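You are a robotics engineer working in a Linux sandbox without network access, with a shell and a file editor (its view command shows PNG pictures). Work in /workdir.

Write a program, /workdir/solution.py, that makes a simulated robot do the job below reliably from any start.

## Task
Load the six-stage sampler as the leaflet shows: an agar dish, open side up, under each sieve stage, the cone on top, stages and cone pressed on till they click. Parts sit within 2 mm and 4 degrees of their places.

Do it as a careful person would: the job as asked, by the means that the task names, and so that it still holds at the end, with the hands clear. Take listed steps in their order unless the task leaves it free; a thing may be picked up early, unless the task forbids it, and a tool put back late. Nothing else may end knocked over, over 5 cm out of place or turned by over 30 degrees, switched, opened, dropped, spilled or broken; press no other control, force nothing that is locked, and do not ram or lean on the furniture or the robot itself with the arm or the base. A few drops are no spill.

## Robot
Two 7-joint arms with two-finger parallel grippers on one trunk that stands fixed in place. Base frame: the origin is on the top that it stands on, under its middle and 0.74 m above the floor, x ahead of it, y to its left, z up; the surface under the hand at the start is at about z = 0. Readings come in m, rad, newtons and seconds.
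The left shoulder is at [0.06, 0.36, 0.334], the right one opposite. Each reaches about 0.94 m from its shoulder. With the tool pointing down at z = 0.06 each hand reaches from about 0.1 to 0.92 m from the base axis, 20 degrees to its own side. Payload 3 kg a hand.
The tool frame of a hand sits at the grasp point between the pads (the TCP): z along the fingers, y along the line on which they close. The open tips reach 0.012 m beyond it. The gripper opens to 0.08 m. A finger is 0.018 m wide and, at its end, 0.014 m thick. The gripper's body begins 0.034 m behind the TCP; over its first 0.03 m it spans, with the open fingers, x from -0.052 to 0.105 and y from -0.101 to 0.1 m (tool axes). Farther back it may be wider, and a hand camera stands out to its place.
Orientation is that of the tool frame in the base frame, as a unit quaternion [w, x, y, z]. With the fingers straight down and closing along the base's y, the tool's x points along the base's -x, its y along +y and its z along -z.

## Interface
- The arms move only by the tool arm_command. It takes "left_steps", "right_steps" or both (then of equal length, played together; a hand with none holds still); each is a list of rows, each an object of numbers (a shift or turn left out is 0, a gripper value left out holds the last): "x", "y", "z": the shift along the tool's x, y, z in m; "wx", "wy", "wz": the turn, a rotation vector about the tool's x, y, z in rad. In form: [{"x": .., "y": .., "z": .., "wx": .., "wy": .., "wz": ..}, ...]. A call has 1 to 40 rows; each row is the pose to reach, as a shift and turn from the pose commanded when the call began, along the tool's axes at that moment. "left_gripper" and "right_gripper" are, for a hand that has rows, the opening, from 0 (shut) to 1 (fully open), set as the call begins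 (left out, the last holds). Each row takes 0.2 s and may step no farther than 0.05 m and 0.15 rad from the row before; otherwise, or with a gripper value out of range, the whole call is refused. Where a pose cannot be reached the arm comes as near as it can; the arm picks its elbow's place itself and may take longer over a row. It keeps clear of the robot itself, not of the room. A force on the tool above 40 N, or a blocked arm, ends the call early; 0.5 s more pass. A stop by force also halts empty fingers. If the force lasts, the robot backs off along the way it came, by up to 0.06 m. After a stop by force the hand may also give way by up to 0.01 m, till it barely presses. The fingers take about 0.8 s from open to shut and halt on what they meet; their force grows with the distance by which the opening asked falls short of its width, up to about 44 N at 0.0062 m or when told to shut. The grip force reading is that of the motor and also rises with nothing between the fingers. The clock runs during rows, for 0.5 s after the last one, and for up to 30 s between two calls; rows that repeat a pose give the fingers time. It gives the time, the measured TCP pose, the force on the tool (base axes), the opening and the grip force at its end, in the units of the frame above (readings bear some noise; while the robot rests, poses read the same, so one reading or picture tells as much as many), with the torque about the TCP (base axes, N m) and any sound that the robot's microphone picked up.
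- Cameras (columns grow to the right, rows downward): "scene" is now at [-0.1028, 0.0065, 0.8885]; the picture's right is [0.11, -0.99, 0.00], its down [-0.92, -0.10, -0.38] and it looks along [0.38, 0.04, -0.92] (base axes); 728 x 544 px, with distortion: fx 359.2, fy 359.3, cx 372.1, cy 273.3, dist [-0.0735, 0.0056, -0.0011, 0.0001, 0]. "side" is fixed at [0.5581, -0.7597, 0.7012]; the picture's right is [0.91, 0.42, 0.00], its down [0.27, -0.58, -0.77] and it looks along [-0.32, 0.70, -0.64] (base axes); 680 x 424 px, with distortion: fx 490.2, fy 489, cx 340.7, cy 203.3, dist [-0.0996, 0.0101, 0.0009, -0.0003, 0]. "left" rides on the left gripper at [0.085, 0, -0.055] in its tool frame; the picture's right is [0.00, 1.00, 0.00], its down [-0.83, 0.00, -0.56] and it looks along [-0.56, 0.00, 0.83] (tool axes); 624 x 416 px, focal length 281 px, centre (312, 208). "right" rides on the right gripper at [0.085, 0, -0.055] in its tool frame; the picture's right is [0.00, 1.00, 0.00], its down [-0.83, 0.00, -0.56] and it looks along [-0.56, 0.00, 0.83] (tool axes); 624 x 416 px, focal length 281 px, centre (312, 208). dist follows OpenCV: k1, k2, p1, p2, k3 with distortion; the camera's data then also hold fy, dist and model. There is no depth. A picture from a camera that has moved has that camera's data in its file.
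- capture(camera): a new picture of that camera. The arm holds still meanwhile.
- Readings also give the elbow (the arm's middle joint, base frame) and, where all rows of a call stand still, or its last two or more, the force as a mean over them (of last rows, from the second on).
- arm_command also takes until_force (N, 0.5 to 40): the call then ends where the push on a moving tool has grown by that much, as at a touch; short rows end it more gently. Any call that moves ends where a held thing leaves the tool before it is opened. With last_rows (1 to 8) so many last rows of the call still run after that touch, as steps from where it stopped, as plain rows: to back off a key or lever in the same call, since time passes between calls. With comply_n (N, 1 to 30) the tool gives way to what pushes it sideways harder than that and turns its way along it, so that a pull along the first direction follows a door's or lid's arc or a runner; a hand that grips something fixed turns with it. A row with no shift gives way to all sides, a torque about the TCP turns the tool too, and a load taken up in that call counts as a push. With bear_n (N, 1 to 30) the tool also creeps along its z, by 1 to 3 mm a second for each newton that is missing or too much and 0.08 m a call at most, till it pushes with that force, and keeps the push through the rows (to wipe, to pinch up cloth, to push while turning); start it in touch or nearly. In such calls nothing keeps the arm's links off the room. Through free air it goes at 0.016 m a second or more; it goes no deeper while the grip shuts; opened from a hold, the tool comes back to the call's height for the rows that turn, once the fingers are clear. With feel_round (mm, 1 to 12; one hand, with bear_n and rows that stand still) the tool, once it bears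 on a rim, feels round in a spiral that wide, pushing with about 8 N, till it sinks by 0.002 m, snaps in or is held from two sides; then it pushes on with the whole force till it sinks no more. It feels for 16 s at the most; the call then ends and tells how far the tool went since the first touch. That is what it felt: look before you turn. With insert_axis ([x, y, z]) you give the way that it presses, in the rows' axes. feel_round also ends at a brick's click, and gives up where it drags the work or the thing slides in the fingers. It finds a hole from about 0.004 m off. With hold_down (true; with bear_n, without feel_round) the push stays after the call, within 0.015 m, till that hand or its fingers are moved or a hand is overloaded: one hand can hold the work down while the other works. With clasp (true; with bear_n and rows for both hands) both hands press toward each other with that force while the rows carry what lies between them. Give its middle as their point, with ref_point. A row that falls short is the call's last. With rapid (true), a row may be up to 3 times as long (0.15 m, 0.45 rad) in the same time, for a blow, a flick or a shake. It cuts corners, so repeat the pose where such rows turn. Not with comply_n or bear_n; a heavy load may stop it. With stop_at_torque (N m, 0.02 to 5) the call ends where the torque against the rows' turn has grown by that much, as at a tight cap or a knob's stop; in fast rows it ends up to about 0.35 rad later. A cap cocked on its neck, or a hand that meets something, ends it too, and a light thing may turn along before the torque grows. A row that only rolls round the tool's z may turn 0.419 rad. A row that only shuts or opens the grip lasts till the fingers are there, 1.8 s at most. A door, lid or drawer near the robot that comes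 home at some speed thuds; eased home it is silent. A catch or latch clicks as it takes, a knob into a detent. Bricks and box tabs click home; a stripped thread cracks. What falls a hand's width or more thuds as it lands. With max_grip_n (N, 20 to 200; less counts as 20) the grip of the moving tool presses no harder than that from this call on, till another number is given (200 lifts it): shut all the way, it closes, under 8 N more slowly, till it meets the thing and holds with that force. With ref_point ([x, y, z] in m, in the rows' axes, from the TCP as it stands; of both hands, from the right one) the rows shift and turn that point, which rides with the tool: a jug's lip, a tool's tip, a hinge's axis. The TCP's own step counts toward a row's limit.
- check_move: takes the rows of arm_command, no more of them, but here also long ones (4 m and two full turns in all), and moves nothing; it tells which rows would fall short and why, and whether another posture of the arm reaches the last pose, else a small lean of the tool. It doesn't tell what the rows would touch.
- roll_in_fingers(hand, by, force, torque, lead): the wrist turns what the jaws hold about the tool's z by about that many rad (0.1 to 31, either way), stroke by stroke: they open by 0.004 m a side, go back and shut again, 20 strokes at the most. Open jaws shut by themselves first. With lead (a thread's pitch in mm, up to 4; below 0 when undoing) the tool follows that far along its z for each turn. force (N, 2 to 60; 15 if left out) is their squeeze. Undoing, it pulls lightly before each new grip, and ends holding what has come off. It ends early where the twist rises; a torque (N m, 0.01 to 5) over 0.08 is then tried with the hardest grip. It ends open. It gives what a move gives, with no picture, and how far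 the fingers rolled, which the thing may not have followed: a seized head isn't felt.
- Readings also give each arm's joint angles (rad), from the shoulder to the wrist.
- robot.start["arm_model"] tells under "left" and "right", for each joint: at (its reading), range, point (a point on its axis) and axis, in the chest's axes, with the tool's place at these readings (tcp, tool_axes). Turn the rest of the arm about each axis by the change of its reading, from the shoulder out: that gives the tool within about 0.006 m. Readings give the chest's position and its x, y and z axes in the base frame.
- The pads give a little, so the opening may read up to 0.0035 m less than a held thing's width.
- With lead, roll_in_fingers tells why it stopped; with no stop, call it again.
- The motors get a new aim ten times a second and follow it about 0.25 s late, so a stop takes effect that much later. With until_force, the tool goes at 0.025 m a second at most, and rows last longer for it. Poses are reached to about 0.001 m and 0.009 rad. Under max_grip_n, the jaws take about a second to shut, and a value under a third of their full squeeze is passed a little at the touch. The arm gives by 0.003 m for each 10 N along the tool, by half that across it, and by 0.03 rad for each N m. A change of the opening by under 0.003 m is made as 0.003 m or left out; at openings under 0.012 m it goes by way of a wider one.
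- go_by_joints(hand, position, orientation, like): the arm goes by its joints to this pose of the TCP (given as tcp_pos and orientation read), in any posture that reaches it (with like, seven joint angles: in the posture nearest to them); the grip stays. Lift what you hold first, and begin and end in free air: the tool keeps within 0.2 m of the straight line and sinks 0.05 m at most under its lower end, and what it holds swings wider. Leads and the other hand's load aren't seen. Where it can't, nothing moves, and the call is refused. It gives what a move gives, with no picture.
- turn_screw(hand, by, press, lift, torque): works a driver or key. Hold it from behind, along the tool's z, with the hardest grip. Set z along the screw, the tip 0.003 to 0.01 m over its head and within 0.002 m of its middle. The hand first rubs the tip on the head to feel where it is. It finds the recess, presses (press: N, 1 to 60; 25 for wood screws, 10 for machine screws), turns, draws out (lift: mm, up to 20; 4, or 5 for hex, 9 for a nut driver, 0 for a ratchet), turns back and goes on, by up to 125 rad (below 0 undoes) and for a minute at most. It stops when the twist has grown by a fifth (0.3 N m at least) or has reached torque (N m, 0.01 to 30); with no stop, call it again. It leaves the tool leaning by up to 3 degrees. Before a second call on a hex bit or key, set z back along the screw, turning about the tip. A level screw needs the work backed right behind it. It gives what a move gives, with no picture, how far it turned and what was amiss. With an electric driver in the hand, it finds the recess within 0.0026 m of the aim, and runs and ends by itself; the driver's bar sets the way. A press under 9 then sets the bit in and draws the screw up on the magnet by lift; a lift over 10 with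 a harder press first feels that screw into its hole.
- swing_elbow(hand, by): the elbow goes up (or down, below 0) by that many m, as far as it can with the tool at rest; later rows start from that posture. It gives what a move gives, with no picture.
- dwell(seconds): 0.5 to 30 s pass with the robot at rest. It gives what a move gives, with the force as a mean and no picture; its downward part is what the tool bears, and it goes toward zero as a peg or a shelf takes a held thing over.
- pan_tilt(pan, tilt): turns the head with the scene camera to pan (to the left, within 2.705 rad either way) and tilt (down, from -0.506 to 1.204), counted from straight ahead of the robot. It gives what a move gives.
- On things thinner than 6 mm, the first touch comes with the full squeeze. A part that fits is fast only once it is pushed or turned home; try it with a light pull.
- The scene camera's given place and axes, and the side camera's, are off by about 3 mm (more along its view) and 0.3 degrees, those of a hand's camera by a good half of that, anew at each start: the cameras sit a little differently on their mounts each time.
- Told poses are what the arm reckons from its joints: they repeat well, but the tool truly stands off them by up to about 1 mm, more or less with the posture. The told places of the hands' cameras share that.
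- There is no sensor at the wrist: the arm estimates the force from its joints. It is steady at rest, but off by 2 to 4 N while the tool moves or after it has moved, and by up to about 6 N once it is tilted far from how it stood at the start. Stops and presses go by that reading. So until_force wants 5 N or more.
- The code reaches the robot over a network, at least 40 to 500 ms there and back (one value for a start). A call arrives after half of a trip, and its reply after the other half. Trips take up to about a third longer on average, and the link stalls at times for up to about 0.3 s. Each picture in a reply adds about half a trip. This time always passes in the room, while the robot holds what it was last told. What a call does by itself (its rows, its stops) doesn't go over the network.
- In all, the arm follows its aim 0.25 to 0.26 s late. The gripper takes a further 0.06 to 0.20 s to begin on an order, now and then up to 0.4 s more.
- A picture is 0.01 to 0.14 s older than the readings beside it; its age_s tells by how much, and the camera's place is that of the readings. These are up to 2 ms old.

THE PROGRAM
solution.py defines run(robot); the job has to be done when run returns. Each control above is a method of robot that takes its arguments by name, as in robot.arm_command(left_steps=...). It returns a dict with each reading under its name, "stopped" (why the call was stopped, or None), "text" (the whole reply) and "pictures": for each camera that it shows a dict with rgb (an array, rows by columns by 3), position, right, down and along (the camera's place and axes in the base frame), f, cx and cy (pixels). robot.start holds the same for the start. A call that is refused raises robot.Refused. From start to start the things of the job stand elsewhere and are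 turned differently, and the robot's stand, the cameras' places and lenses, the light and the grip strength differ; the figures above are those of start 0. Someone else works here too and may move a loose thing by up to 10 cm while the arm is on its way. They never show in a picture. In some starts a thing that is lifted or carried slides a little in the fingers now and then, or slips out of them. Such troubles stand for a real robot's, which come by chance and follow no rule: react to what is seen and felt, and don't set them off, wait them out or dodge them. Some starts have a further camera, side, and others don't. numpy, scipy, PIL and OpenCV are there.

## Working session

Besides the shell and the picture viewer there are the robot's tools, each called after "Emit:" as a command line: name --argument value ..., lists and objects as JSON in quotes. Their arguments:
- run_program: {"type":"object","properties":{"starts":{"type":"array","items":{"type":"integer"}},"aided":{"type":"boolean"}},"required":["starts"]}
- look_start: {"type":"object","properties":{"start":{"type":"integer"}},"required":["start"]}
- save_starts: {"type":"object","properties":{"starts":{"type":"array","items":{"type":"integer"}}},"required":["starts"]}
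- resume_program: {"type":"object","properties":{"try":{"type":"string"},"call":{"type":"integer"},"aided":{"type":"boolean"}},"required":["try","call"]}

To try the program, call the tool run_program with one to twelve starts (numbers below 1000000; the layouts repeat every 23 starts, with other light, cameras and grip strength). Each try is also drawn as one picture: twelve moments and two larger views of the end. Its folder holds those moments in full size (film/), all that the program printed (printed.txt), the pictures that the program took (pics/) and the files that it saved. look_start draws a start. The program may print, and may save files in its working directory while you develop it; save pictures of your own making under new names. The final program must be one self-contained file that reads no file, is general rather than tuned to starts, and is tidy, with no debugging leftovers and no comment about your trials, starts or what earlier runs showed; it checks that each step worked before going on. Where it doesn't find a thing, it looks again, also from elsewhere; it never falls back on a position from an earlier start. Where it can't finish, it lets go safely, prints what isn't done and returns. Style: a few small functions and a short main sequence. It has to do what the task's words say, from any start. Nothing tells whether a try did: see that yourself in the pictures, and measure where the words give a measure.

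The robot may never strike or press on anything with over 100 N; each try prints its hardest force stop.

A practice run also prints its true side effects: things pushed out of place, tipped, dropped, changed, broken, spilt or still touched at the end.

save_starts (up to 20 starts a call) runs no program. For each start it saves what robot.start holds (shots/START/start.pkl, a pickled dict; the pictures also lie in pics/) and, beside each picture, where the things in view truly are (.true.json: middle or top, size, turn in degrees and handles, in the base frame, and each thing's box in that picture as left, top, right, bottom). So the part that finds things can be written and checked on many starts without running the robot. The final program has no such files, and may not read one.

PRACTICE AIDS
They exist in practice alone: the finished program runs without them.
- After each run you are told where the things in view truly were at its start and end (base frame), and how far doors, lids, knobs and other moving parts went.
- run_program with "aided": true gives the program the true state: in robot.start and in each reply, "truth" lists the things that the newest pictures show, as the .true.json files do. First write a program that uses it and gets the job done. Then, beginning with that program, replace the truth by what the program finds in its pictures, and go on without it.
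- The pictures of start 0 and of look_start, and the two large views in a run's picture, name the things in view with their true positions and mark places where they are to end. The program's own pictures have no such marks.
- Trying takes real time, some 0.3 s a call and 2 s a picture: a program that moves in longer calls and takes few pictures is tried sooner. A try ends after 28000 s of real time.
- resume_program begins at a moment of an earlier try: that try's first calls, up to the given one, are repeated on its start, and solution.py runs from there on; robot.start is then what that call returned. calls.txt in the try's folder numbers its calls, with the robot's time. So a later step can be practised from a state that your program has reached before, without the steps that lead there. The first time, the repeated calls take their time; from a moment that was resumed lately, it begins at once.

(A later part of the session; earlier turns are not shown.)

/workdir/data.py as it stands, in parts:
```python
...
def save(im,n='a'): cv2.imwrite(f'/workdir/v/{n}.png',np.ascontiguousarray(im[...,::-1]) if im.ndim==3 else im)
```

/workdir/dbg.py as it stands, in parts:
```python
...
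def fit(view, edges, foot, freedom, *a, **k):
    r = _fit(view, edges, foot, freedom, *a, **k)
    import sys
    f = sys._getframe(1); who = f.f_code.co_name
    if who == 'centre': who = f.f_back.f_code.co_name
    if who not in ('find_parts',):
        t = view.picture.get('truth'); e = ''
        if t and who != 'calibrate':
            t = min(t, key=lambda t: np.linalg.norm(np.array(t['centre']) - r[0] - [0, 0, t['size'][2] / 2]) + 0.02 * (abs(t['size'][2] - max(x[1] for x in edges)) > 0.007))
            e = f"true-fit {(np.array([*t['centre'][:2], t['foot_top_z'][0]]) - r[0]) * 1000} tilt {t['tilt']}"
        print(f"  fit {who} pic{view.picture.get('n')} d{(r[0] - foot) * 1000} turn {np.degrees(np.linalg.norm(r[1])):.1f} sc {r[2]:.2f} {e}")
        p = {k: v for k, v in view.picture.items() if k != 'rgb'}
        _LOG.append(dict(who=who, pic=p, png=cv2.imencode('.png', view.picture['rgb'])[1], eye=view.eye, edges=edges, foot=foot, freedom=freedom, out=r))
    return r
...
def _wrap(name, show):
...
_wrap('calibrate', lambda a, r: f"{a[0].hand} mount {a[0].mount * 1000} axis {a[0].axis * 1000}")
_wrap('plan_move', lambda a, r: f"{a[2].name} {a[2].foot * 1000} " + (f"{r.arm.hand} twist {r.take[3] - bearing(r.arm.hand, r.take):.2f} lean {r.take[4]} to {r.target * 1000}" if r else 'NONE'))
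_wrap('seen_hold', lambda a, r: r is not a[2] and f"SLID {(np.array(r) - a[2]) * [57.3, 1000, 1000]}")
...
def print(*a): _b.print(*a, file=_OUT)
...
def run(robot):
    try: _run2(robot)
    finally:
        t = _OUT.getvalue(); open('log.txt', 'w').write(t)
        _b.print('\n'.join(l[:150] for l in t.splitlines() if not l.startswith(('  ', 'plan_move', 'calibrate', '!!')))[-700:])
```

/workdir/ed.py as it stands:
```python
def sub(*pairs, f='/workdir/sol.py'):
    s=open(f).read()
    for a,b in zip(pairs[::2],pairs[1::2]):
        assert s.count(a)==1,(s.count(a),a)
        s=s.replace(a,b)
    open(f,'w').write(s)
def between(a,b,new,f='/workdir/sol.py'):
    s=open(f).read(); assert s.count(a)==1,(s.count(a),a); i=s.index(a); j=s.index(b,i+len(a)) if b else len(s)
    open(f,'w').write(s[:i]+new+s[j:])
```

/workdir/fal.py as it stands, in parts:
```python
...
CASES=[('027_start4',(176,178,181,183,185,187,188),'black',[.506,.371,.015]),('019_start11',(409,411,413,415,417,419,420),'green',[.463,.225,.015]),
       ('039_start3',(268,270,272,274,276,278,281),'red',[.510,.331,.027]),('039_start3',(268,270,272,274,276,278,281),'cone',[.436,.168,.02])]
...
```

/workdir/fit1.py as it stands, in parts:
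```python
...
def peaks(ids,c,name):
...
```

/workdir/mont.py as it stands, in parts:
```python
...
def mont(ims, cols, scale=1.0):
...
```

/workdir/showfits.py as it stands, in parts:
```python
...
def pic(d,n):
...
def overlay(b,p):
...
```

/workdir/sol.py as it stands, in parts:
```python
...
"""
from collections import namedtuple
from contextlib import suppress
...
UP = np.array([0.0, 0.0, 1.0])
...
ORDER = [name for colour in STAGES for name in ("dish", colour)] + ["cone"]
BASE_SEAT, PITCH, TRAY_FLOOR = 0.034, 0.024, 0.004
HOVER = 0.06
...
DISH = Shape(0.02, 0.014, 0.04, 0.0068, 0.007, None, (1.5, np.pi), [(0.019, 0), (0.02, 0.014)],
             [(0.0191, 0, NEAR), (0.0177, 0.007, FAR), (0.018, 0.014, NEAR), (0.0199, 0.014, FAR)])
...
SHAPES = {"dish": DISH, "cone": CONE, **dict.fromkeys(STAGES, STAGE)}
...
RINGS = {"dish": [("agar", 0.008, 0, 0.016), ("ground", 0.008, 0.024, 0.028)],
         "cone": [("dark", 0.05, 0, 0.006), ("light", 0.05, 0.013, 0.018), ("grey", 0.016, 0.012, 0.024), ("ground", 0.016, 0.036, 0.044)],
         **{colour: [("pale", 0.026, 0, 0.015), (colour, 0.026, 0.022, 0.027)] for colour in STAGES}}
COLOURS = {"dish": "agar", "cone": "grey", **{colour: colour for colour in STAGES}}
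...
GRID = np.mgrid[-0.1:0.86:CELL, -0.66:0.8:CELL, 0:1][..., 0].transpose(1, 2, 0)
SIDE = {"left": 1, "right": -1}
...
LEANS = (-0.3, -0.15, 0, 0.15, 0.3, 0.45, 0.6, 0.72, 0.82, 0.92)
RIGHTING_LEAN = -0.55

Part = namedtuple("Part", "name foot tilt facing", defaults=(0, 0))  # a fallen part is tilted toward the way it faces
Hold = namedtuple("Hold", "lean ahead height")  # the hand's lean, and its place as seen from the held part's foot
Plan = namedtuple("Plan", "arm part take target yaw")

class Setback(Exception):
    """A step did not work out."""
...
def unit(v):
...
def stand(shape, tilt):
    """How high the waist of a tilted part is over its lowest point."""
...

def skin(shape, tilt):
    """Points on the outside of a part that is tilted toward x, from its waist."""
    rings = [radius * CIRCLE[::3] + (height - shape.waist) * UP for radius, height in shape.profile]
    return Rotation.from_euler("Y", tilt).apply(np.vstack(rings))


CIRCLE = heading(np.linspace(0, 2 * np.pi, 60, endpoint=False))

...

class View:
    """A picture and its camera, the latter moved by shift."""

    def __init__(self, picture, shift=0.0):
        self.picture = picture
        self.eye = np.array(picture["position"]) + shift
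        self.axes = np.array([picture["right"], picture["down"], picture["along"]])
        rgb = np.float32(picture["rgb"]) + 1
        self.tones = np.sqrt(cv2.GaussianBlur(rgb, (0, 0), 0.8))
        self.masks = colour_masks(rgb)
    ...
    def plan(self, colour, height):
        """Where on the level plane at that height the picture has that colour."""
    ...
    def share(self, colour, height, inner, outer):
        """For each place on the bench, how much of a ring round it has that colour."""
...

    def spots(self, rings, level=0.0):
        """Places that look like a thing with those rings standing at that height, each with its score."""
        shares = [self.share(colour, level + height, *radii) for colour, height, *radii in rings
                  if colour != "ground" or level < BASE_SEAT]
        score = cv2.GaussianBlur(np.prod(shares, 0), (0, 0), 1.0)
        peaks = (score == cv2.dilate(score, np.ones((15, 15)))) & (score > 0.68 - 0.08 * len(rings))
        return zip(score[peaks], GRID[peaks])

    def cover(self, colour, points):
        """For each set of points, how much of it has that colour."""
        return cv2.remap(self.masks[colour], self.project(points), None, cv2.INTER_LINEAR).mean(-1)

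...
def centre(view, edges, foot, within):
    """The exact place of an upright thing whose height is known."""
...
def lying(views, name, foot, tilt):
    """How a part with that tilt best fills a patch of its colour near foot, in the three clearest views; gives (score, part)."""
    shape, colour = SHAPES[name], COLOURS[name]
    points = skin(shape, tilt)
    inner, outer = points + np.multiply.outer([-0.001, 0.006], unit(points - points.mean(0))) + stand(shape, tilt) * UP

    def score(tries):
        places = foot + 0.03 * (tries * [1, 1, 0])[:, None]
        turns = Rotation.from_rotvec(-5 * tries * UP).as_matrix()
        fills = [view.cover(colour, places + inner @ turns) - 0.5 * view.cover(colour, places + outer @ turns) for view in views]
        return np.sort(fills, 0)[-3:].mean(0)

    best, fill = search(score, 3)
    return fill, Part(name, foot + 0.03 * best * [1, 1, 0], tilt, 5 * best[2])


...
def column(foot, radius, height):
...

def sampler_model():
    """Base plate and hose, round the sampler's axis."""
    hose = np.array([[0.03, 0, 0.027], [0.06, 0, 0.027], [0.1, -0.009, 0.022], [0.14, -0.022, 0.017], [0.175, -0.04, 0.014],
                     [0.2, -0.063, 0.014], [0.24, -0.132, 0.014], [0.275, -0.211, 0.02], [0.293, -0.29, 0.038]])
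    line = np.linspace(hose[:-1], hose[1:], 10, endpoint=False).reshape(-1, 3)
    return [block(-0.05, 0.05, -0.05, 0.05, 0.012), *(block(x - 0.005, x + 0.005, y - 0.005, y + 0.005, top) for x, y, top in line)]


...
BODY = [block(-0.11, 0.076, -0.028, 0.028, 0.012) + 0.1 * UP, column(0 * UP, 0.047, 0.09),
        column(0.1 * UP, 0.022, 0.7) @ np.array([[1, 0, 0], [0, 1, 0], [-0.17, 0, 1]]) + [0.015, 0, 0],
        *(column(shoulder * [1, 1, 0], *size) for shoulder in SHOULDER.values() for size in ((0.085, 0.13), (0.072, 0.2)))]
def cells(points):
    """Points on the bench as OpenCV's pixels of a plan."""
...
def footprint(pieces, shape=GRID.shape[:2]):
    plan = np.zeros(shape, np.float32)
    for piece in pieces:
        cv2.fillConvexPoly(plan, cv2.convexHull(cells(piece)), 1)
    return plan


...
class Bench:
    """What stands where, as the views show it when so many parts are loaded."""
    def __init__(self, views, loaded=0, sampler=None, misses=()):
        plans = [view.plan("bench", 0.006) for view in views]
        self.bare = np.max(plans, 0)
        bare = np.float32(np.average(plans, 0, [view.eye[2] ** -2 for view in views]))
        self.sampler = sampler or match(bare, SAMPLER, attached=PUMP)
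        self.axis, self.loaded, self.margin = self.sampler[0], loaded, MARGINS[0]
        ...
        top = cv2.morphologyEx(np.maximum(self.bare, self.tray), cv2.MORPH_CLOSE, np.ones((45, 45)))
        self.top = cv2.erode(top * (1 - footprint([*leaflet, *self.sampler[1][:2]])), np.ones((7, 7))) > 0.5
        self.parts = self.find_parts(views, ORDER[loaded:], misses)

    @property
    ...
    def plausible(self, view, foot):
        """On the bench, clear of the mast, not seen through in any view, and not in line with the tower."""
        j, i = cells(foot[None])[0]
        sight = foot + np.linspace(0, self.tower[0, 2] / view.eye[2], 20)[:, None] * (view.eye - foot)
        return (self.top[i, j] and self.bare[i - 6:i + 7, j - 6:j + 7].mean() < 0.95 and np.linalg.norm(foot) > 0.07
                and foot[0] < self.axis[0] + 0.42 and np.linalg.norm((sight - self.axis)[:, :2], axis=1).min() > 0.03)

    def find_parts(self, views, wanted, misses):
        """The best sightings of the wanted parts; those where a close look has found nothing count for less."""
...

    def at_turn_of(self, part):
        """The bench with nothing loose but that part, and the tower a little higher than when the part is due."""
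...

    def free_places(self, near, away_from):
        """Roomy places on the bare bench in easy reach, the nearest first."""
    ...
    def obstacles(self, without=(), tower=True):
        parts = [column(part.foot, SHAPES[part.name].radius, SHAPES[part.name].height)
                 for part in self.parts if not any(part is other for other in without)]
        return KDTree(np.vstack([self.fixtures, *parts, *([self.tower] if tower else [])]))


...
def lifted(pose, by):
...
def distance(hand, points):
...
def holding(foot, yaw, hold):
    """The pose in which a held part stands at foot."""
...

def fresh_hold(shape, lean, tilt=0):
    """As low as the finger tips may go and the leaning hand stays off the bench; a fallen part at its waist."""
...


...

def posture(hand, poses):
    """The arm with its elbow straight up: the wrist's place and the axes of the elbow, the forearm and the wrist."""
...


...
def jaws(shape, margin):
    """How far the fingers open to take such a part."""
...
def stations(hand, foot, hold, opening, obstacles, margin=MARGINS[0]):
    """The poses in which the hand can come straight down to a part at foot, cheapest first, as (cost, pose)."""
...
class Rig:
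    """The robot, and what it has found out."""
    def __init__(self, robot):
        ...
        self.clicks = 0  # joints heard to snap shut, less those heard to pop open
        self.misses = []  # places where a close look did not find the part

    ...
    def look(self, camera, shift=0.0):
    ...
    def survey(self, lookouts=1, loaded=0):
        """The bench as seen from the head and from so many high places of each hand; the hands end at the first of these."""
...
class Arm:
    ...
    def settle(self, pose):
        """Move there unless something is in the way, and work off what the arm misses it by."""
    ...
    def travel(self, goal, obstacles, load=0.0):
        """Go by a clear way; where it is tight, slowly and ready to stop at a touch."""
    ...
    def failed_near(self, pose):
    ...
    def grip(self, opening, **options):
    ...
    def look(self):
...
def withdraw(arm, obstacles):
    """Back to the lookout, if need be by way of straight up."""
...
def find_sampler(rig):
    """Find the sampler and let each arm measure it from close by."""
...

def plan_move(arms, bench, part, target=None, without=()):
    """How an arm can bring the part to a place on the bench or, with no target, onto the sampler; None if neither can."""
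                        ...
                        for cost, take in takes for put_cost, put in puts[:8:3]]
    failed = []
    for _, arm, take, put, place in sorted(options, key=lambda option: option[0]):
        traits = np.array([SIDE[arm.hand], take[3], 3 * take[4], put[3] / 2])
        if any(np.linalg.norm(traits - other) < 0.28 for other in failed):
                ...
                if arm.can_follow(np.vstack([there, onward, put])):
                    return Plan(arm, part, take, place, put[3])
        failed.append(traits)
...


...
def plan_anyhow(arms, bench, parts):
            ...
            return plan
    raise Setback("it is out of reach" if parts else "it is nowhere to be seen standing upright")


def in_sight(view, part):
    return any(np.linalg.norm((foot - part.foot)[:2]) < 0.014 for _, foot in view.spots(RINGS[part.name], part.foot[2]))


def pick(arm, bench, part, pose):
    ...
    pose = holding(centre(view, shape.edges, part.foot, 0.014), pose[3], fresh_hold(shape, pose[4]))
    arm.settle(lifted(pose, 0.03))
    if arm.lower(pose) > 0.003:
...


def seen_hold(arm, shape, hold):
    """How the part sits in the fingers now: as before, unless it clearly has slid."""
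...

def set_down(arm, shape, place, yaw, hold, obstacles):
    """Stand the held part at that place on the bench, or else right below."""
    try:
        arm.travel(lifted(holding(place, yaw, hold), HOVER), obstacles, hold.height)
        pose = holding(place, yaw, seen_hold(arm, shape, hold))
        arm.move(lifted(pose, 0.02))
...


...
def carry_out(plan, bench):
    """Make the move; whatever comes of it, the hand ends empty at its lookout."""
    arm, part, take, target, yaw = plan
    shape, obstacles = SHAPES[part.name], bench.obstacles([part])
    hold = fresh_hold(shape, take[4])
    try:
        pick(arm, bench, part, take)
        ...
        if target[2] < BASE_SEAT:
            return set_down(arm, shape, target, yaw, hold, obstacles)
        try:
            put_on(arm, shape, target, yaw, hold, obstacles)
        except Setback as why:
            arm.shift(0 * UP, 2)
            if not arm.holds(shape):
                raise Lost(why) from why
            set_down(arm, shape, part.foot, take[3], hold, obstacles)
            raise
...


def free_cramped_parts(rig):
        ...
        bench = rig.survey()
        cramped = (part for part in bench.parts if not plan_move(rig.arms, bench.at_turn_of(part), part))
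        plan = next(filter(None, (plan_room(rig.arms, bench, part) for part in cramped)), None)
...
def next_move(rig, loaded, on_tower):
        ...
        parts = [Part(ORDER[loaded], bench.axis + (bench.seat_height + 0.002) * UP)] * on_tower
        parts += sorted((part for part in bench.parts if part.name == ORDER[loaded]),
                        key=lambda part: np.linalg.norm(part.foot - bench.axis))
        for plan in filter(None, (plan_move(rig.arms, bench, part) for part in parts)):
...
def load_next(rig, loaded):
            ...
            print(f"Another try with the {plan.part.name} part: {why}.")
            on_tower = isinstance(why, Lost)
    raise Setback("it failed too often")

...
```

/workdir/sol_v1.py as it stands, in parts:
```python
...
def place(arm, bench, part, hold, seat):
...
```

View /workdir/v/a.png

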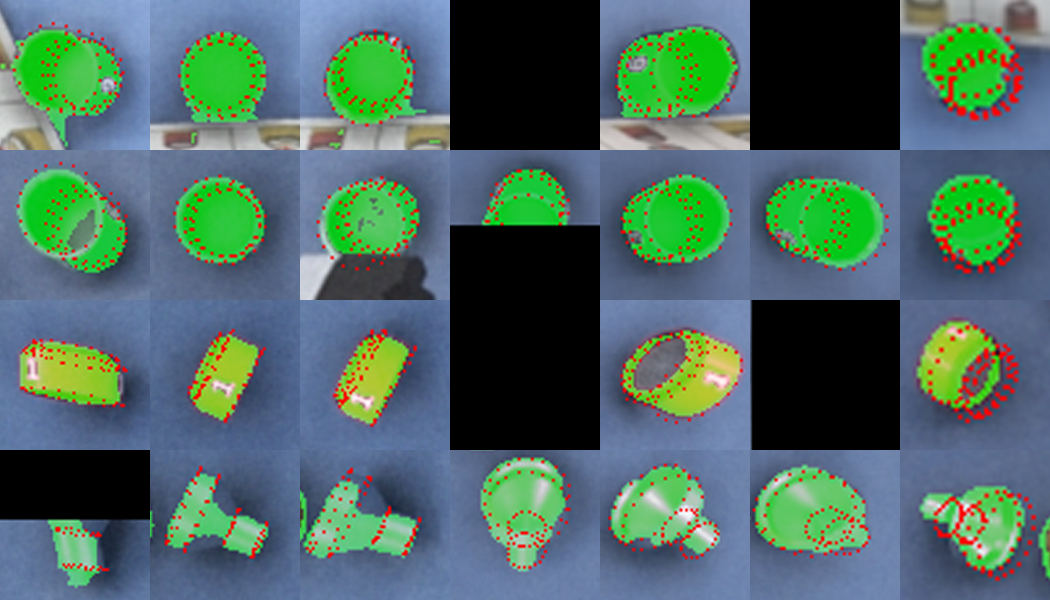

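```bash
cd /workdir && python - <<'E'
from ed import *
between('def skin(','CIRCLE =','''def skin(shape, tilt, facing=0.0):
    """Points on the outside of a fallen part, from the spot under its waist."""
    rings = [radius * CIRCLE[::3] + (height - shape.waist) * UP for radius, height in shape.profile]
    return Rotation.from_euler("ZY", [facing, tilt]).apply(np.vstack(rings)) + stand(shape, tilt) * UP


''')
between('    def spots(self','    def cover','''    def likeness(self, rings, level=0.0):
        """For each place, how much it looks like a thing with those rings standing at that height."""
        shares = [self.share(colour, level + height, *radii) for colour, height, *radii in rings
                  if colour != "ground" or level < BASE_SEAT]
        return cv2.GaussianBlur(np.prod(shares, 0), (0, 0), 1.0)

    def spots(self, name, level=0.0):
        """Places that look like that part standing upright, each with its score."""
        return peaks(self.likeness(RINGS[name], level), 0.36 if name == "cone" else 0.52)

''')
sub('''class View:
''','''def peaks(score, least):
    """The peaks of a plan, highest first, as (score, place)."""
    found = (score == cv2.dilate(score, np.ones((15, 15)))) & (score > least)
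    return sorted(zip(score[found], GRID[found]), key=lambda peak: -peak[0])


class View:
''',
'''    """How a part with that tilt best fills a patch of its colour near foot, in the three clearest views; gives (score, part)."""
    shape, colour = SHAPES[name], COLOURS[name]
    points = skin(shape, tilt)
    inner, outer = points + np.multiply.outer([-0.001, 0.006], unit(points - points.mean(0))) + stand(shape, tilt) * UP
''','''    """How a part with that tilt best fills a patch of its colour near foot, in the clearest views; gives (score, part)."""
    points, colour = skin(SHAPES[name], tilt), COLOURS[name]
    inner, outer = points + np.multiply.outer([-0.002, 0.006], unit(points - points.mean(0)))
''',
'- 0.5 * view.cover(colour, places + outer','- 0.8 * view.cover(colour, places + outer','np.sort(fills, 0)[-3:]','np.sort(fills, 0)[-4:]',
'RIGHTING_LEAN = -0.55\n','FILLED = 0.28  # the least score of a fallen part\n',
'''        self.parts = self.find_parts(views, ORDER[loaded:], misses)
''','''        self.parts = self.find_upright(views, ORDER[loaded:], misses)
        for name in (Counter(ORDER[loaded:]) - Counter(part.name for part in self.parts)):
            self.parts += self.find_fallen(views, name)
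''','import namedtuple','import Counter, namedtuple',
'self.bare[i - 6:i + 7, j - 6:j + 7].mean() < 0.95 and np.linalg.norm(foot) > 0.07','cv2.getRectSubPix(self.bare, (13, 13), (int(j), int(i))).mean() < 0.95',
'''
                and foot[0] < self.axis[0] + 0.42 and np.linalg''','''
                and np.linalg''',
'"""On the bench, clear of the mast, not seen','"""On the bench, not seen',
'''np.ones((7, 7))) > 0.5
''','''np.ones((7, 7))) > 0.5
        self.top &= (np.linalg.norm(GRID, axis=-1) > 0.07) & (GRID[..., 0] < self.axis[0] + 0.42)
''',
'''        parts = [column(part.foot, SHAPES[part.name].radius, SHAPES[part.name].height)
                 for part in self.parts if not any(part is other for other in without)]
''','''        parts = [solid(part) for part in self.parts if not any(part is other for other in without)]
''',
'''def sampler_model():''','''def solid(part):
    shape = SHAPES[part.name]
    return part.foot + skin(shape, part.tilt, part.facing) if part.tilt else column(part.foot, shape.radius, shape.height)


def sampler_model():''',
'Plan = namedtuple("Plan", "arm part take target yaw")','Plan = namedtuple("Plan", "arm part take target yaw hold")  # yaw and hold are those at the target',
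'  # places where a close look did not find the part','  # parts as they were expected, where a close look did not find them',
'''        parts += sorted((part for part in bench.parts if part.name == ORDER[loaded]),
                        key=lambda part: np.linalg.norm(part.foot - bench.axis))''','''        parts += sorted((part for part in bench.parts if part.name == ORDER[loaded]),
                        key=lambda part: np.linalg.norm(part.foot - bench.axis) + part.tilt)''',
'in bench.parts if not plan_move(rig.arms, bench.at_turn_of','in bench.parts if not part.tilt and not plan_move(rig.arms, bench.at_turn_of',
'"it is nowhere to be seen standing upright"','"it is nowhere to be seen"',
'''            on_tower = isinstance(why, Lost)
''','''            on_tower = isinstance(why, Lost)
''')
between('    def find_parts(','    def at_turn_of','''    def find_upright(self, views, wanted, misses):
        """The best sightings of the wanted parts; those where a close look has found nothing count for less."""
        def trust(name, foot):
            return 0.4 ** sum(miss.name == name and np.linalg.norm(foot - miss.foot) < 0.02 for miss in misses if not miss.tilt)

        seen = [((score - 0.2 * np.linalg.norm(foot - view.eye)) * trust(name, foot), name, foot, view)
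                for name in sorted(set(wanted)) for view in views for score, foot in view.spots(name) if self.plausible(view, foot)]
        parts = []
        for score, name, foot, view in sorted(seen, key=lambda sighting: -sighting[0]):
            if score > 0.15 and name in wanted and all(np.linalg.norm(foot - part.foot) > 0.036 for part in parts):
                parts.append(Part(name, centre(view, SHAPES[name].edges, self.ground(foot), 0.004)))
                wanted.remove(name)
        return parts

    def find_fallen(self, views, name):
        """The part on its side or upside down, if a patch of its colour has that shape."""
        patch = [(COLOURS[name], 0.02, 0, 0.012), ("ground", 0.02, 0.042, 0.05)]
        known = footprint([self.tower, *map(solid, self.parts)])
        score = np.sort([view.likeness(patch) for view in views], 0)[-3:].mean(0) * self.top * (1 - known)
        fits = [lying(views, name, self.ground(foot), tilt) for _, foot in peaks(score, 0.3)[:4] for tilt in SHAPES[name].tilts]
        return [part for fill, part in sorted(fits, key=lambda result: -result[0])[:1] if fill > FILLED]

    def ground(self, place):
        j, i = cells(place[None])[0]
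        return place + TRAY_FLOOR * self.tray[i, j] * UP

''')
between('def fresh_hold(','def posture(','''def lowest(lean, tips=0.004):
    """How low the leaning hand may go: its body and camera off the bench, its finger tips that high."""
    s, c = np.sin(lean), np.cos(lean)
    return max(tips + 0.012 * c + 0.009 * abs(s), 0.005 + 0.053 * s - 0.044 * c, 0.004 - 0.106 * s - 0.042 * c)


def fresh_hold(shape, lean, tilt=0):
    """An upright part is held as low as can be, a fallen one at its waist."""
    return Hold(lean, 0.003 * np.sin(lean), max(stand(shape, tilt), lowest(lean)) if tilt else lowest(lean, shape.tip))


def handlings(part):
    """Ways to handle a part, as (cost, hold at taking, hold at putting). Leaning back turns a fallen part a quarter toward upright."""
    shape, back = SHAPES[part.name], -0.55 if part.tilt == np.pi else -0.35
    for hold in (fresh_hold(shape, lean, part.tilt) for lean in LEANS):
        yield max(hold.lean, -6 * hold.lean), hold, hold
        if part.tilt and hold.lean > min(part.tilt - 1.2, 0.8):
            turn = hold.lean - back
            ahead, _, up = Rotation.from_euler("Y", -turn).apply([hold.ahead, 0, hold.height - stand(shape, part.tilt)])
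            yield -8 * turn, hold, Hold(back, ahead, max(up + stand(shape, part.tilt - turn), lowest(back)))


''')
between('def plan_move(','    failed = []','''def choices(arm, bench, part, place, without):
    """The arm's poses for taking the part and for putting it at that place, as (cost, plan)."""
    opening, stretch = jaws(SHAPES[part.name], bench.margin), 3 * max(0, distance(arm.hand, part.foot) - 0.5)
    here, there = (bench.obstacles([part, *without], tower=foot[2] < BASE_SEAT) for foot in (part.foot, place))
    for cost, first, last in handlings(part):
        takes = [(take_cost + 12 * arm.failed_near(take), take)
                 for take_cost, take in stations(arm.hand, part.foot, first, opening, here, bench.margin)
                 if part.tilt in (0, np.pi) or np.cos(take[3] - part.facing) > 0.99]
        puts = stations(arm.hand, place, last, opening, there, bench.margin) if takes else []
        for (take_cost, take), (put_cost, put) in product(takes, puts[:8:3]):
            yield cost + stretch + take_cost + put_cost, Plan(arm, part, take, place, put[3], last)


def plan_move(arms, bench, part, target=None, without=()):
    """How an arm can bring the part to a place on the bench or, with no target, onto the sampler; None if neither can."""
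    if part.tilt and target is None:
        return None
    shape, obstacles = SHAPES[part.name], bench.obstacles([part, *without])
    opening, load = jaws(shape, bench.margin), fresh_hold(shape, 0.6, part.tilt).height
    options = [choice for arm in arms
               for choice in choices(arm, bench, part, arm.axis + bench.seat_height * UP if target is None else target, without)]
''')
sub('''    for _, arm, take, put, place in sorted(options, key=lambda option: option[0]):
''','''    for _, plan in sorted(options, key=lambda option: option[0]):
        arm, take, put = plan.arm, plan.take, holding(plan.target, plan.yaw, plan.hold)
''','return Plan(arm, part, take, place, put[3])','return plan')
between('def in_sight(','    arm.settle(lifted(pose, 0.03))','''def confirm(view, part):
    """The part's exact place in a close view; None if it is not there, or lies otherwise than expected."""
    upright = any(np.linalg.norm((foot - part.foot)[:2]) < 0.014 for _, foot in view.spots(part.name, part.foot[2]))
    if not part.tilt:
        return centre(view, SHAPES[part.name].edges, part.foot, 0.014) if upright else None
    fill, seen = lying([view], part.name, part.foot, part.tilt)
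    return seen.foot if fill > FILLED and not upright else None


def pick(arm, bench, part, pose):
    """Look at the part from close by and close the fingers on it."""
    shape = SHAPES[part.name]
    arm.letdowns.append(pose)
    arm.grip(jaws(shape, bench.margin))
    arm.travel(lifted(pose, HOVER), bench.obstacles([part]))
    foot = confirm(arm.look(), part)
    if foot is None:
        arm.rig.misses.append(part)
        raise Setback("it is not where it was looked for")
    pose = holding(foot, pose[3], fresh_hold(shape, pose[4], part.tilt))
''')
sub('''def set_down(arm, shape, place, yaw, hold, obstacles):
    """Stand the held part at that place on the bench, or else right below."""
''','''def set_down(arm, part, place, yaw, hold, obstacles):
    """Stand the held part at that place on the bench, or else right below."""
    shape = SHAPES[part.name]
''','holding(place, yaw, seen_hold(arm, shape, hold))','holding(place, yaw, hold if part.tilt else seen_hold(arm, shape, hold))',
'''    arm, part, take, target, yaw = plan
''','''    arm, part, take, target, yaw, hold = plan
''','''    hold = fresh_hold(shape, take[4])
''','','return set_down(arm, shape,','return set_down(arm, part,','  set_down(arm, shape, part.foot','  set_down(arm, part, part.foot',
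'''        except Setback as why:
            print(f"Another try''','''        except Setback as why:
            if rig.clicks > loaded // 2:
                return
            print(f"Another try''')
sub("if who not in ('find_parts',)","if who not in ('find_upright',)",f='dbg.py')
sub("""f"{a[2].name} {a[2].foot * 1000} " +""","""f"{a[2].name} {a[2].foot * 1000} " + (f"TILT {a[2].tilt:.2f} {a[2].facing:.2f} " if a[2].tilt else '') +""",f='dbg.py')
E
cat >> dbg.py <<'E'
_wrap('lying', lambda a, r: (len(a[0]) == 1 or r[0] > FILLED) and f"{len(a[0])} views {r[0]:.2f} {r[1].name} {r[1].foot * 1000} {r[1].tilt:.2f} {r[1].facing:.2f}")
E
sed -i "s/'plan_move', 'calibrate', '!!'/'plan_move', 'calibrate', '!!', 'lying'/" dbg.py
cat > fal2.py <<'E'
from fal import *
_l=sol.lying
def l(*a):
    r=_l(*a); print('   ',round(float(r[0]),2),r[1].name,r[1].foot*1000,round(r[1].tilt,2),round(r[1].facing,2)); return r
sol.lying=l
for d,ns,name,c in CASES[:3]:
  for nn in (ns,[ns[2],ns[5],ns[6]]):
    V=[View(pic(d,n)) for n in nn]; t0=time.time(); print(name,c,len(nn)); b=Bench(V,{'black':1,'green':7}.get(name,0),None,[Part('cone',np.array([.3,-.15,0]))])
    print([(p.name,p.foot[:2]) for p in b.parts if p.tilt],round(time.time()-t0))
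E
python fal2.py | awk '$1>0.17 || !/^ /'
```

```text
black [0.506, 0.371, 0.015] 7
    0.53 black [504.82 371.3    0.  ] 1.57 -0.03
    0.63 black [505.8  368.41   0.  ] 3.14 1.11
    0.18 black [ 402.54 -641.59    0.  ] 1.57 1.48
    0.18 black [ 391.17 -643.52    0.  ] 3.14 -4.5
    0.19 black [ 493.95 -641.53    0.  ] 1.57 1.56
    0.18 black [ 305.07 -644.02    0.  ] 1.57 1.7
    0.18 black [ 297.31 -646.09    0.  ] 3.14 -0.19
[('black', array([0.51, 0.37]))] 8
black [0.506, 0.371, 0.015] 3
    0.38 black [505.75 370.81   0.  ] 1.57 3.1
    0.33 black [507.79 372.13   0.  ] 3.14 -1.42
    0.2 black [ 369.83 -641.9     0.  ] 1.57 1.46
    0.18 black [ 394.24 -647.6     0.  ] 3.14 4.38
    0.22 black [ 304.96 -643.84    0.  ] 1.57 1.7
    0.2 black [ 297.17 -646.11    0.  ] 3.14 3.59
    0.18 black [ 493.87 -641.48    0.  ] 1.57 1.55
[('black', array([0.51, 0.37]))] 5
green [0.463, 0.225, 0.015] 7
    0.51 green [460.17 225.21   0.  ] 1.57 -2.97
    0.66 green [459.97 222.33   0.  ] 3.14 -3.83
[('green', array([0.46, 0.22]))] 6
green [0.463, 0.225, 0.015] 3
    0.48 green [460.08 226.14   0.  ] 1.57 -1.89
    0.56 green [459.85 222.53   0.  ] 3.14 0.88
[('green', array([0.46, 0.22]))] 4
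red [0.51, 0.331, 0.027] 7
    0.18 black [ 318.43 -654.46    0.  ] 1.57 1.51
    0.19 black [ 328.46 -662.37    0.  ] 3.14 2.07
    0.2 black [549.22 -22.76   0.  ] 1.57 3.64
    0.18 black [556.26  -7.47   0.  ] 3.14 2.44
    0.19 black [ 293.5  -135.66    4.  ] 3.14 -2.98
    0.2 black [549.1  -22.76   0.  ] 1.57 -2.64
    0.18 black [556.25  -7.43   0.  ] 3.14 -0.69
    0.57 red [511.16 332.43   0.  ] 1.57 -2.06
    0.32 red [512.06 337.13   0.  ] 3.14 -1.11
[('red', array([0.51, 0.33]))] 8
red [0.51, 0.331, 0.027] 3
    0.34 black [ 5.68 -1.84  0.  ] 1.57 3.38
    0.19 black [44.44  6.11  0.  ] 3.14 -0.04
    0.2 black [ 320.66 -655.93    0.  ] 1.57 1.14
    0.2 black [ 329.91 -663.98    0.  ] 3.14 -0.5
    0.28 red [516.28 342.56   0.  ] 1.57 -2.03
    0.21 red [523.34 347.95   0.  ] 3.14 3.14
[('black', array([ 0.01, -0.  ]))] 5
```

```bash
cd /workdir && python - <<'E'
from ed import *
sub('known = footprint([self.tower, *map(solid, self.parts)])','known = cv2.dilate(footprint([self.tower, *BODY, *map(solid, self.parts)]), np.ones((11, 11)))')
E
cat > exp8.py <<'E'
_main = _run
def _run(robot):
    global confirm, handlings
    rig = Rig(robot); rig.sampler = find_sampler(rig)
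    c0, h0 = confirm, handlings
    def topple(name, times):
        global confirm, handlings
        bench = rig.survey(); shape = SHAPES[name]
        part = next(p for p in bench.parts if p.name == name and not p.tilt and all(np.linalg.norm(p.foot - q) > 0.04 for q in done))
        for k in range(times):
            def handlings(p):
                t = -k * np.pi / 2; back = -0.55 if k == 0 else -0.4
                hold = fresh_hold(shape, 0.92, t); turn = 0.92 - back
                ahead, _, up = Rotation.from_euler("Y", -turn).apply([hold.ahead, 0, hold.height - stand(shape, t)])
                yield 0, hold, Hold(back, ahead, max(up + stand(shape, t - turn), lowest(back)))
            if k: confirm = lambda v, p: p.foot
            plan = next(filter(None, (plan_move(rig.arms, bench, part, q) for q in bench.free_places(part.foot, bench.axis)[:20:2])), None)
            if not plan: return print('no plan', name)
            carry_out(plan, bench); done.append(plan.target)
            bench.parts = [p for p in bench.parts if p is not part]
            part = Part(name, plan.target, -np.pi / 2, plan.yaw); bench.parts.append(part)
    done = []
    for job in (('dish', 2), ('black', 2), ('dish', 2), ('dish', 1), ('blue', 2), ('yellow', 1), ('cone', 1)):
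        try: topple(*job)
        except Setback as e: print(job, e)
        confirm, handlings = c0, h0
    print('TOPPLED at call', robot.n)
    bench = rig.survey(3)
    print([(p.name, p.foot[:2], round(p.tilt, 2)) for p in bench.parts if p.tilt])
    for p in bench.parts:
        if p.name == 'dish' and not p.tilt and any(np.linalg.norm(p.foot - q) < 0.03 for q in done):
            arm = min(rig.arms, key=lambda a: distance(a.hand, p.foot)); ob = bench.obstacles([p])
            for lean in (0, 0.3, 0.6, 0.82):
                st = stations(arm.hand, p.foot, fresh_hold(DISH, lean), 0.05, ob)
                for _, pose in st[:12:6]:
                    with suppress(Setback):
                        arm.grip(0.05); arm.travel(lifted(pose, HOVER), ob); centre(arm.look(), DISH.edges, p.foot, 0.014)
            withdraw(arm, ob)
E
cat sol.py dbg.py exp8.py > solution.py; python -c "import solution"
```

```text
(no output)
```

Emit:
run_program --starts '[0]' --aided true

```text
start 0: the program ran to its end; ended at 299 s after 175 calls; force stops 0; side effects: none; picture: runs/040_start0/film.png
truly, at the start (base frame, m): small agar dish middle [0.448, -0.236, 0.007], turned 49.0 degrees; small agar dish middle [0.304, -0.222, 0.011], turned 42.0 degrees; small agar dish middle [0.353, -0.066, 0.007], turned 83.0 degrees; small agar dish middle [0.282, -0.089, 0.007], turned 124.0 degrees; small agar dish middle [0.419, -0.134, 0.007], turned 15.0 degrees; small agar dish middle [0.166, -0.45, 0.007], turned -10.0 degrees; sieve stage middle [0.387, 0.303, 0.015], turned -7.0 degrees; sieve stage middle [0.191, 0.393, 0.015], turned -44.0 degrees; sieve stage middle [0.291, 0.393, 0.015], turned -162.0 degrees; sieve stage middle [0.192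, 0.147, 0.015], turned -74.0 degrees; sieve stage middle [0.007, 0.207, 0.015], turned 27.0 degrees; sieve stage middle [0.361, 0.169, 0.015], turned -158.0 degrees; inlet cone middle [0.351, 0.065, 0.026], turned -91.0 degrees; leaflet middle [0.584, 0.122, 0.133], turned -88.0 degrees; dish tray middle [0.312, -0.252, 0.005], turned -86.0 degrees
truly, at the end (base frame, m): small agar dish middle [0.448, -0.236, 0.007], turned 49.0 degrees; small agar dish middle [0.304, -0.222, 0.011], turned 42.0 degrees; small agar dish middle [0.353, -0.066, 0.007], turned 83.0 degrees; small agar dish middle [0.282, -0.089, 0.007], turned 124.0 degrees; small agar dish middle [0.419, -0.134, 0.007], turned 15.0 degrees; small agar dish middle [0.166, -0.45, 0.007], turned -10.0 degrees; sieve stage middle [0.387, 0.303, 0.015], turned -7.0 degrees; sieve stage middle [0.191, 0.393, 0.015], turned -44.0 degrees; sieve stage middle [0.359, 0.468, 0.015], turned -97.0 degrees; sieve stage middle [0.192, 0.147, 0.015], turned -74.0 degrees; sieve stage middle [0.313, 0.57, 0.015], turned 38.0 degrees; sieve stage middle [0.361, 0.169, 0.015], turned -158.0 degrees; inlet cone middle [0.49, 0.439, 0.021], turned -175.0 degrees; dish tray middle [0.312, -0.252, 0.005], turned -86.0 degrees
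no plan dish
no plan black
no plan dish
no plan dish
seen_hold SLID [ 43.1  -11.47  -2.18]
('blue', 2) the fingers did not close on it
seen_hold SLID [ 26.46 -16.1  -12.11]
seen_hold SLID [23.82 -7.9  14.36]
TOPPLED at call 159
[]
END [('d', -10, 0), ('d', -6, 0), ('d', -10, 0), ('d', -10, 0), ('d', -10, 0), ('d', -10, 0), ('t', -10, 0), ('t', -10, 0), ('t', -10, 0), ('t', -10,
```

```bash
cd /workdir && cut -c1-170 runs/040_start0/log.txt | uniq -c | grep -v '  j[0-9]' | grep -v 'fit calibrate' | head -70
```

```text
      1 calibrate left mount [1.4  1.29 0.44] axis [224.2  -2.6   0. ]
      1 calibrate right mount [-2.92 -1.87  0.48] axis [223.91  -2.58   0.  ]
     10 plan_move dish [ 447.03 -235.7     0.  ] NONE
      1 no plan dish
      2   check right hand would fall short: row 26 (row 26: the arm would meet the robot's body; short by 0.004 m and 0.0 rad; no clear posture r
     10 plan_move black [387.53 302.56   0.  ] NONE
      1 no plan black
     10 plan_move dish [ 446.29 -235.57    0.  ] NONE
      1 no plan dish
     10 plan_move dish [ 446.34 -235.57    0.  ] NONE
      1 no plan dish
      1 plan_move blue [291.91 393.74   0.  ] left twist 0.74 lean 0.92 to [340. 500.   0.]
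      1   fit confirm pic73 d[-0.46 -0.91  0.  ] turn 0.0 sc 1.53 true-fit [-0.45  0.17  0.  ] tilt 0
      1   c77 t128.4 left [293.2 395.1  20.1] F[-2.  -2.9  0.6] o0.0543 q3 -0.073  | 
      1   fit seen_hold pic81 d[-0.21  0.35  0.21] turn 0.8 sc 0.61 true-fit [  2.45  -3.31 -10.61] tilt 84
      1   fit seen_hold pic81 d[-13.59  22.65  23.69] turn 43.2 sc 1.20 true-fit [ 15.82 -25.6  -34.09] tilt 84
      1 seen_hold SLID [ 43.1  -11.47  -2.18]
      1   c83 t141.1 left [350.  483.1  34.1] F[ 0.  -1.4 -1.7] o0.0543 q3 2.386 row 10 (left hand): the force on the tool changed by as much as was asked; | 
      1 plan_move blue [340. 500.   0.] TILT -1.57 2.11 left twist 1.64 lean 0.92 to [420. 420.   0.]
      1   c100 t168.8 left [338.5 502.1  27.4] F[-0.2 -3.7 -1. ] o0.0 q3 0.97  | 
      1 ('blue', 2) the fingers did not close on it
      1 plan_move yellow [ 12.56 213.95   0.  ] left twist 1.04 lean 0.92 to [300. 580.   0.]
      1   fit confirm pic118 d[-5.4 -6.7  0. ] turn 0.0 sc 1.60 true-fit [-0.16 -0.25  0.  ] tilt 0
      1   c125 t209.8 left [  8.5 205.5  20.8] F[ 1.4 -0.4  0.4] o0.0545 q3 0.625  | 
      1   fit seen_hold pic130 d[ 1.41 -1.8   1.92] turn 0.5 sc 0.81 true-fit [-3.08  3.48 -6.92] tilt 84
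      1   fit seen_hold pic130 d[ 13.77 -17.59  25.04] turn 26.5 sc 1.24 true-fit [-15.44  19.26 -30.04] tilt 84
      1 seen_hold SLID [ 26.46 -16.1  -12.11]
      1   c132 t225.1 left [285.5 598.5  35.8] F[0.2 0.4 0.9] o0.0542 q3 -2.529 row 4 (left hand): the force on the tool changed by as much as was asked;  | 
      1 plan_move cone [349.07  65.18   0.  ] left twist -0.00 lean 0.92 to [500. 420.   0.]
      1   fit confirm pic146 d[ 2.32 -0.26  0.  ] turn 0.0 sc 1.54 true-fit [-0.39  0.08  0.  ] tilt 0
      1   c149 t252.8 left [353.   63.4  47.8] F[1.  1.1 1. ] o0.0239 q3 0.401  | 
      1   fit seen_hold pic153 d[ 0.2  -0.55 -0.07] turn 1.7 sc 0.71 true-fit [  5.42 -15.21 -11.02] tilt 84
      1   fit seen_hold pic153 d[  9.12 -24.8   -5.03] turn 23.6 sc 0.98 true-fit [-3.5   9.04 -6.06] tilt 84
      1 seen_hold SLID [23.82 -7.9  14.36]
      1   c155 t263.9 left [495.9 432.4  49.4] F[-1.2 -1.1  1.4] o0.0239 q3 -0.19 row 10 (left hand): the force on the tool changed by as much as was asked; | 
      1 TOPPLED at call 159
      1 []
      1 END [('d', -10, 0), ('d', -6, 0), ('d', -10, 0), ('d', -10, 0), ('d', -10, 0), ('d', -10, 0), ('t', -10, 0), ('t', -10, 0), ('t', -10, 0), ('t', -10, 0), ('t', -10, 0), (
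```

```bash
cd /workdir && ls runs/040_start0/pics/*.png | tail -10 | xargs -n1 basename | tr '\n' ' '; cat > fal3.py <<'E'
from fal import *
import sys
_l=sol.lying
def l(*a):
    r=_l(*a); print('   ',round(float(r[0]),2),r[1].name,r[1].foot*1000,round(r[1].tilt,2),round(r[1].facing,2)); return r
sol.lying=l
d=sys.argv[1]; ns=sorted(int(f.split('/')[-1][:3]) for f in glob.glob(f'runs/{d}/pics/*.png')); ns=[n for n in ns if n>int(sys.argv[2])][:7]
V=[View(pic(d,n)) for n in ns]; b=Bench(V,int(sys.argv[3]) if len(sys.argv)>3 else 0)
print([(p.name,p.foot[:2],round(p.tilt,1)) for p in b.parts])
print([[(round(float(s),2),f[:2]) for s,f in v.spots('cone') if b.plausible(v,f)] for v in V])
E
python fal3.py 040_start0 159
```

```text
187_left.png 190_left.png 192_left.png 194_right.png 196_right.png 198_right.png 199_scene.png 200_scene.png 201_left.png 202_right.png     0.28 dish [484.1  292.77   0.  ] 1.5 -2.57
    0.25 dish [504.04 285.36   0.  ] 3.14 2.99
[('dish', array([ 0.44, -0.23]), 0), ('dish', array([ 0.28, -0.09]), 0), ('dish', array([ 0.35, -0.06]), 0), ('dish', array([ 0.42, -0.13]), 0), ('green', array([0.19, 0.14]), 0), ('red', array([0.36, 0.17]), 0), ('yellow', array([0.31, 0.57]), 0), ('blue', array([0.36, 0.47]), 0), ('purple', array([0.19, 0.39]), 0), ('black', array([0.39, 0.3 ]), 0), ('dish', array([ 0.16, -0.45]), 0), ('cone', array([0.5 , 0.33]), 0)]
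[[], [], [], [], [(0.41, array([0.51, 0.34]))], [], []]
```

```bash
cd /workdir && python -c "
from showfits import *
P=[pic('040_start0',n) for n in (187,190,192,194,196,198,199)]
b=Bench([View(p) for p in P])
print([(p.name,p.foot[:2],round(p.tilt,1)) for p in b.parts if p.name in ('dish','cone')])
save(mont([overlay(b,P[k]) for k in (1,4,5)],3))
"; ls runs/040_start0/pics/*.png | tail -19 | xargs -n1 basename | tr '\n' ' '
```

```text
[('dish', array([ 0.28, -0.09]), 0), ('dish', array([ 0.35, -0.07]), 0), ('dish', array([ 0.44, -0.23]), 0), ('dish', array([ 0.42, -0.13]), 0), ('dish', array([ 0.3 , -0.22]), 0), ('dish', array([ 0.16, -0.45]), 0), ('cone', array([ 0.24, -0.14]), 0)]
131_right.png 132_scene.png 139_left.png 153_left.png 160_left.png 163_right.png 164_scene.png 170_left.png 178_left.png 187_left.png 190_left.png 192_left.png 194_right.png 196_right.png 198_right.png 199_scene.png 200_scene.png 201_left.png 202_right.png 
```

View /workdir/v/a.png

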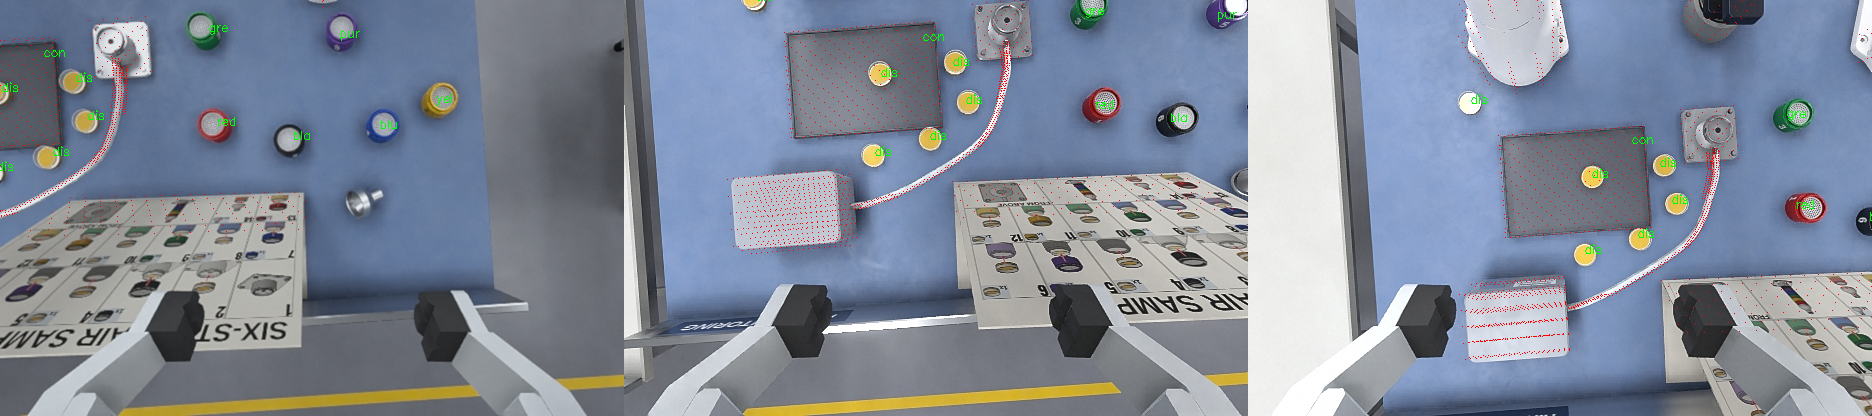

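```bash
cd /workdir && python - <<'E'
from ed import *
between('        def trust(name, foot):','                for name in sorted','''        def doubt(name, foot):
            alike = [(-1 if miss.tilt else 1, np.linalg.norm(foot - miss.foot)) for miss in misses if miss.name == name]
            return 0.13 * min(3, sum(count for count, _ in alike)) + 0.32 * sum(count for count, gap in alike if gap < 0.03)

        seen = [(score - 0.2 * np.linalg.norm(foot - view.eye) - doubt(name, foot), name, foot, view)
''')
sub('if score > 0.15 and name in wanted','if score > 0 and name in wanted')
sub('global confirm, handlings\n    rig','global confirm, handlings, seen_hold\n    s0 = seen_hold; seen_hold = lambda a, s, h: h\n    rig',
"        part = next(p for p in bench.parts if p.name == name and not p.tilt and all(np.linalg.norm(p.foot - q) > 0.04 for q in done))\n",
"        part = next((p for p in bench.parts if p.name == name and not p.tilt and all(np.linalg.norm(p.foot - q) > 0.04 for q in done) and any(len(stations(h, p.foot, fresh_hold(shape, 0.92), shape.grip + 0.01, bench.obstacles([p]))) > 2 for h in SIDE)), None)\n        if not part: return print('none', name)\n",
"('black', 2)","('purple', 2)", f='exp8.py')
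E
cat sol.py dbg.py exp8.py > solution.py; python -c "import solution"
```

```text
(no output)
```

Emit:
run_program --starts '[0]' --aided true

```text
start 0: the program ran to its end; ended at 496 s after 317 calls; force stops 1, the hardest at 56 N; side effects: none; picture: runs/041_start0/film.png
truly, at the start (base frame, m): small agar dish middle [0.448, -0.236, 0.007], turned 49.0 degrees; small agar dish middle [0.304, -0.222, 0.011], turned 42.0 degrees; small agar dish middle [0.353, -0.066, 0.007], turned 83.0 degrees; small agar dish middle [0.282, -0.089, 0.007], turned 124.0 degrees; small agar dish middle [0.419, -0.134, 0.007], turned 15.0 degrees; small agar dish middle [0.166, -0.45, 0.007], turned -10.0 degrees; sieve stage middle [0.387, 0.303, 0.015], turned -7.0 degrees; sieve stage middle [0.191, 0.393, 0.015], turned -44.0 degrees; sieve stage middle [0.291, 0.393, 0.015], turned -162.0 degrees; sieve stage middle [0.192, 0.147, 0.015], turned -74.0 degrees; sieve stage middle [0.007, 0.207, 0.015], turned 27.0 degrees; sieve stage middle [0.361, 0.169, 0.015], turned -158.0 degrees; inlet cone middle [0.351, 0.065, 0.026], turned -91.0 degrees; leaflet middle [0.584, 0.122, 0.133], turned -88.0 degrees; dish tray middle [0.312, -0.252, 0.005], turned -86.0 degrees
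truly, at the end (base frame, m): 
none purple
none dish
('blue', 2) the fingers did not close on it
TOPPLED at call 247
[('blue', array([0.43, 0.51]), 3.14), ('yellow', array([0.35, 0.47]), 3.14)]
END [] 0 []
```

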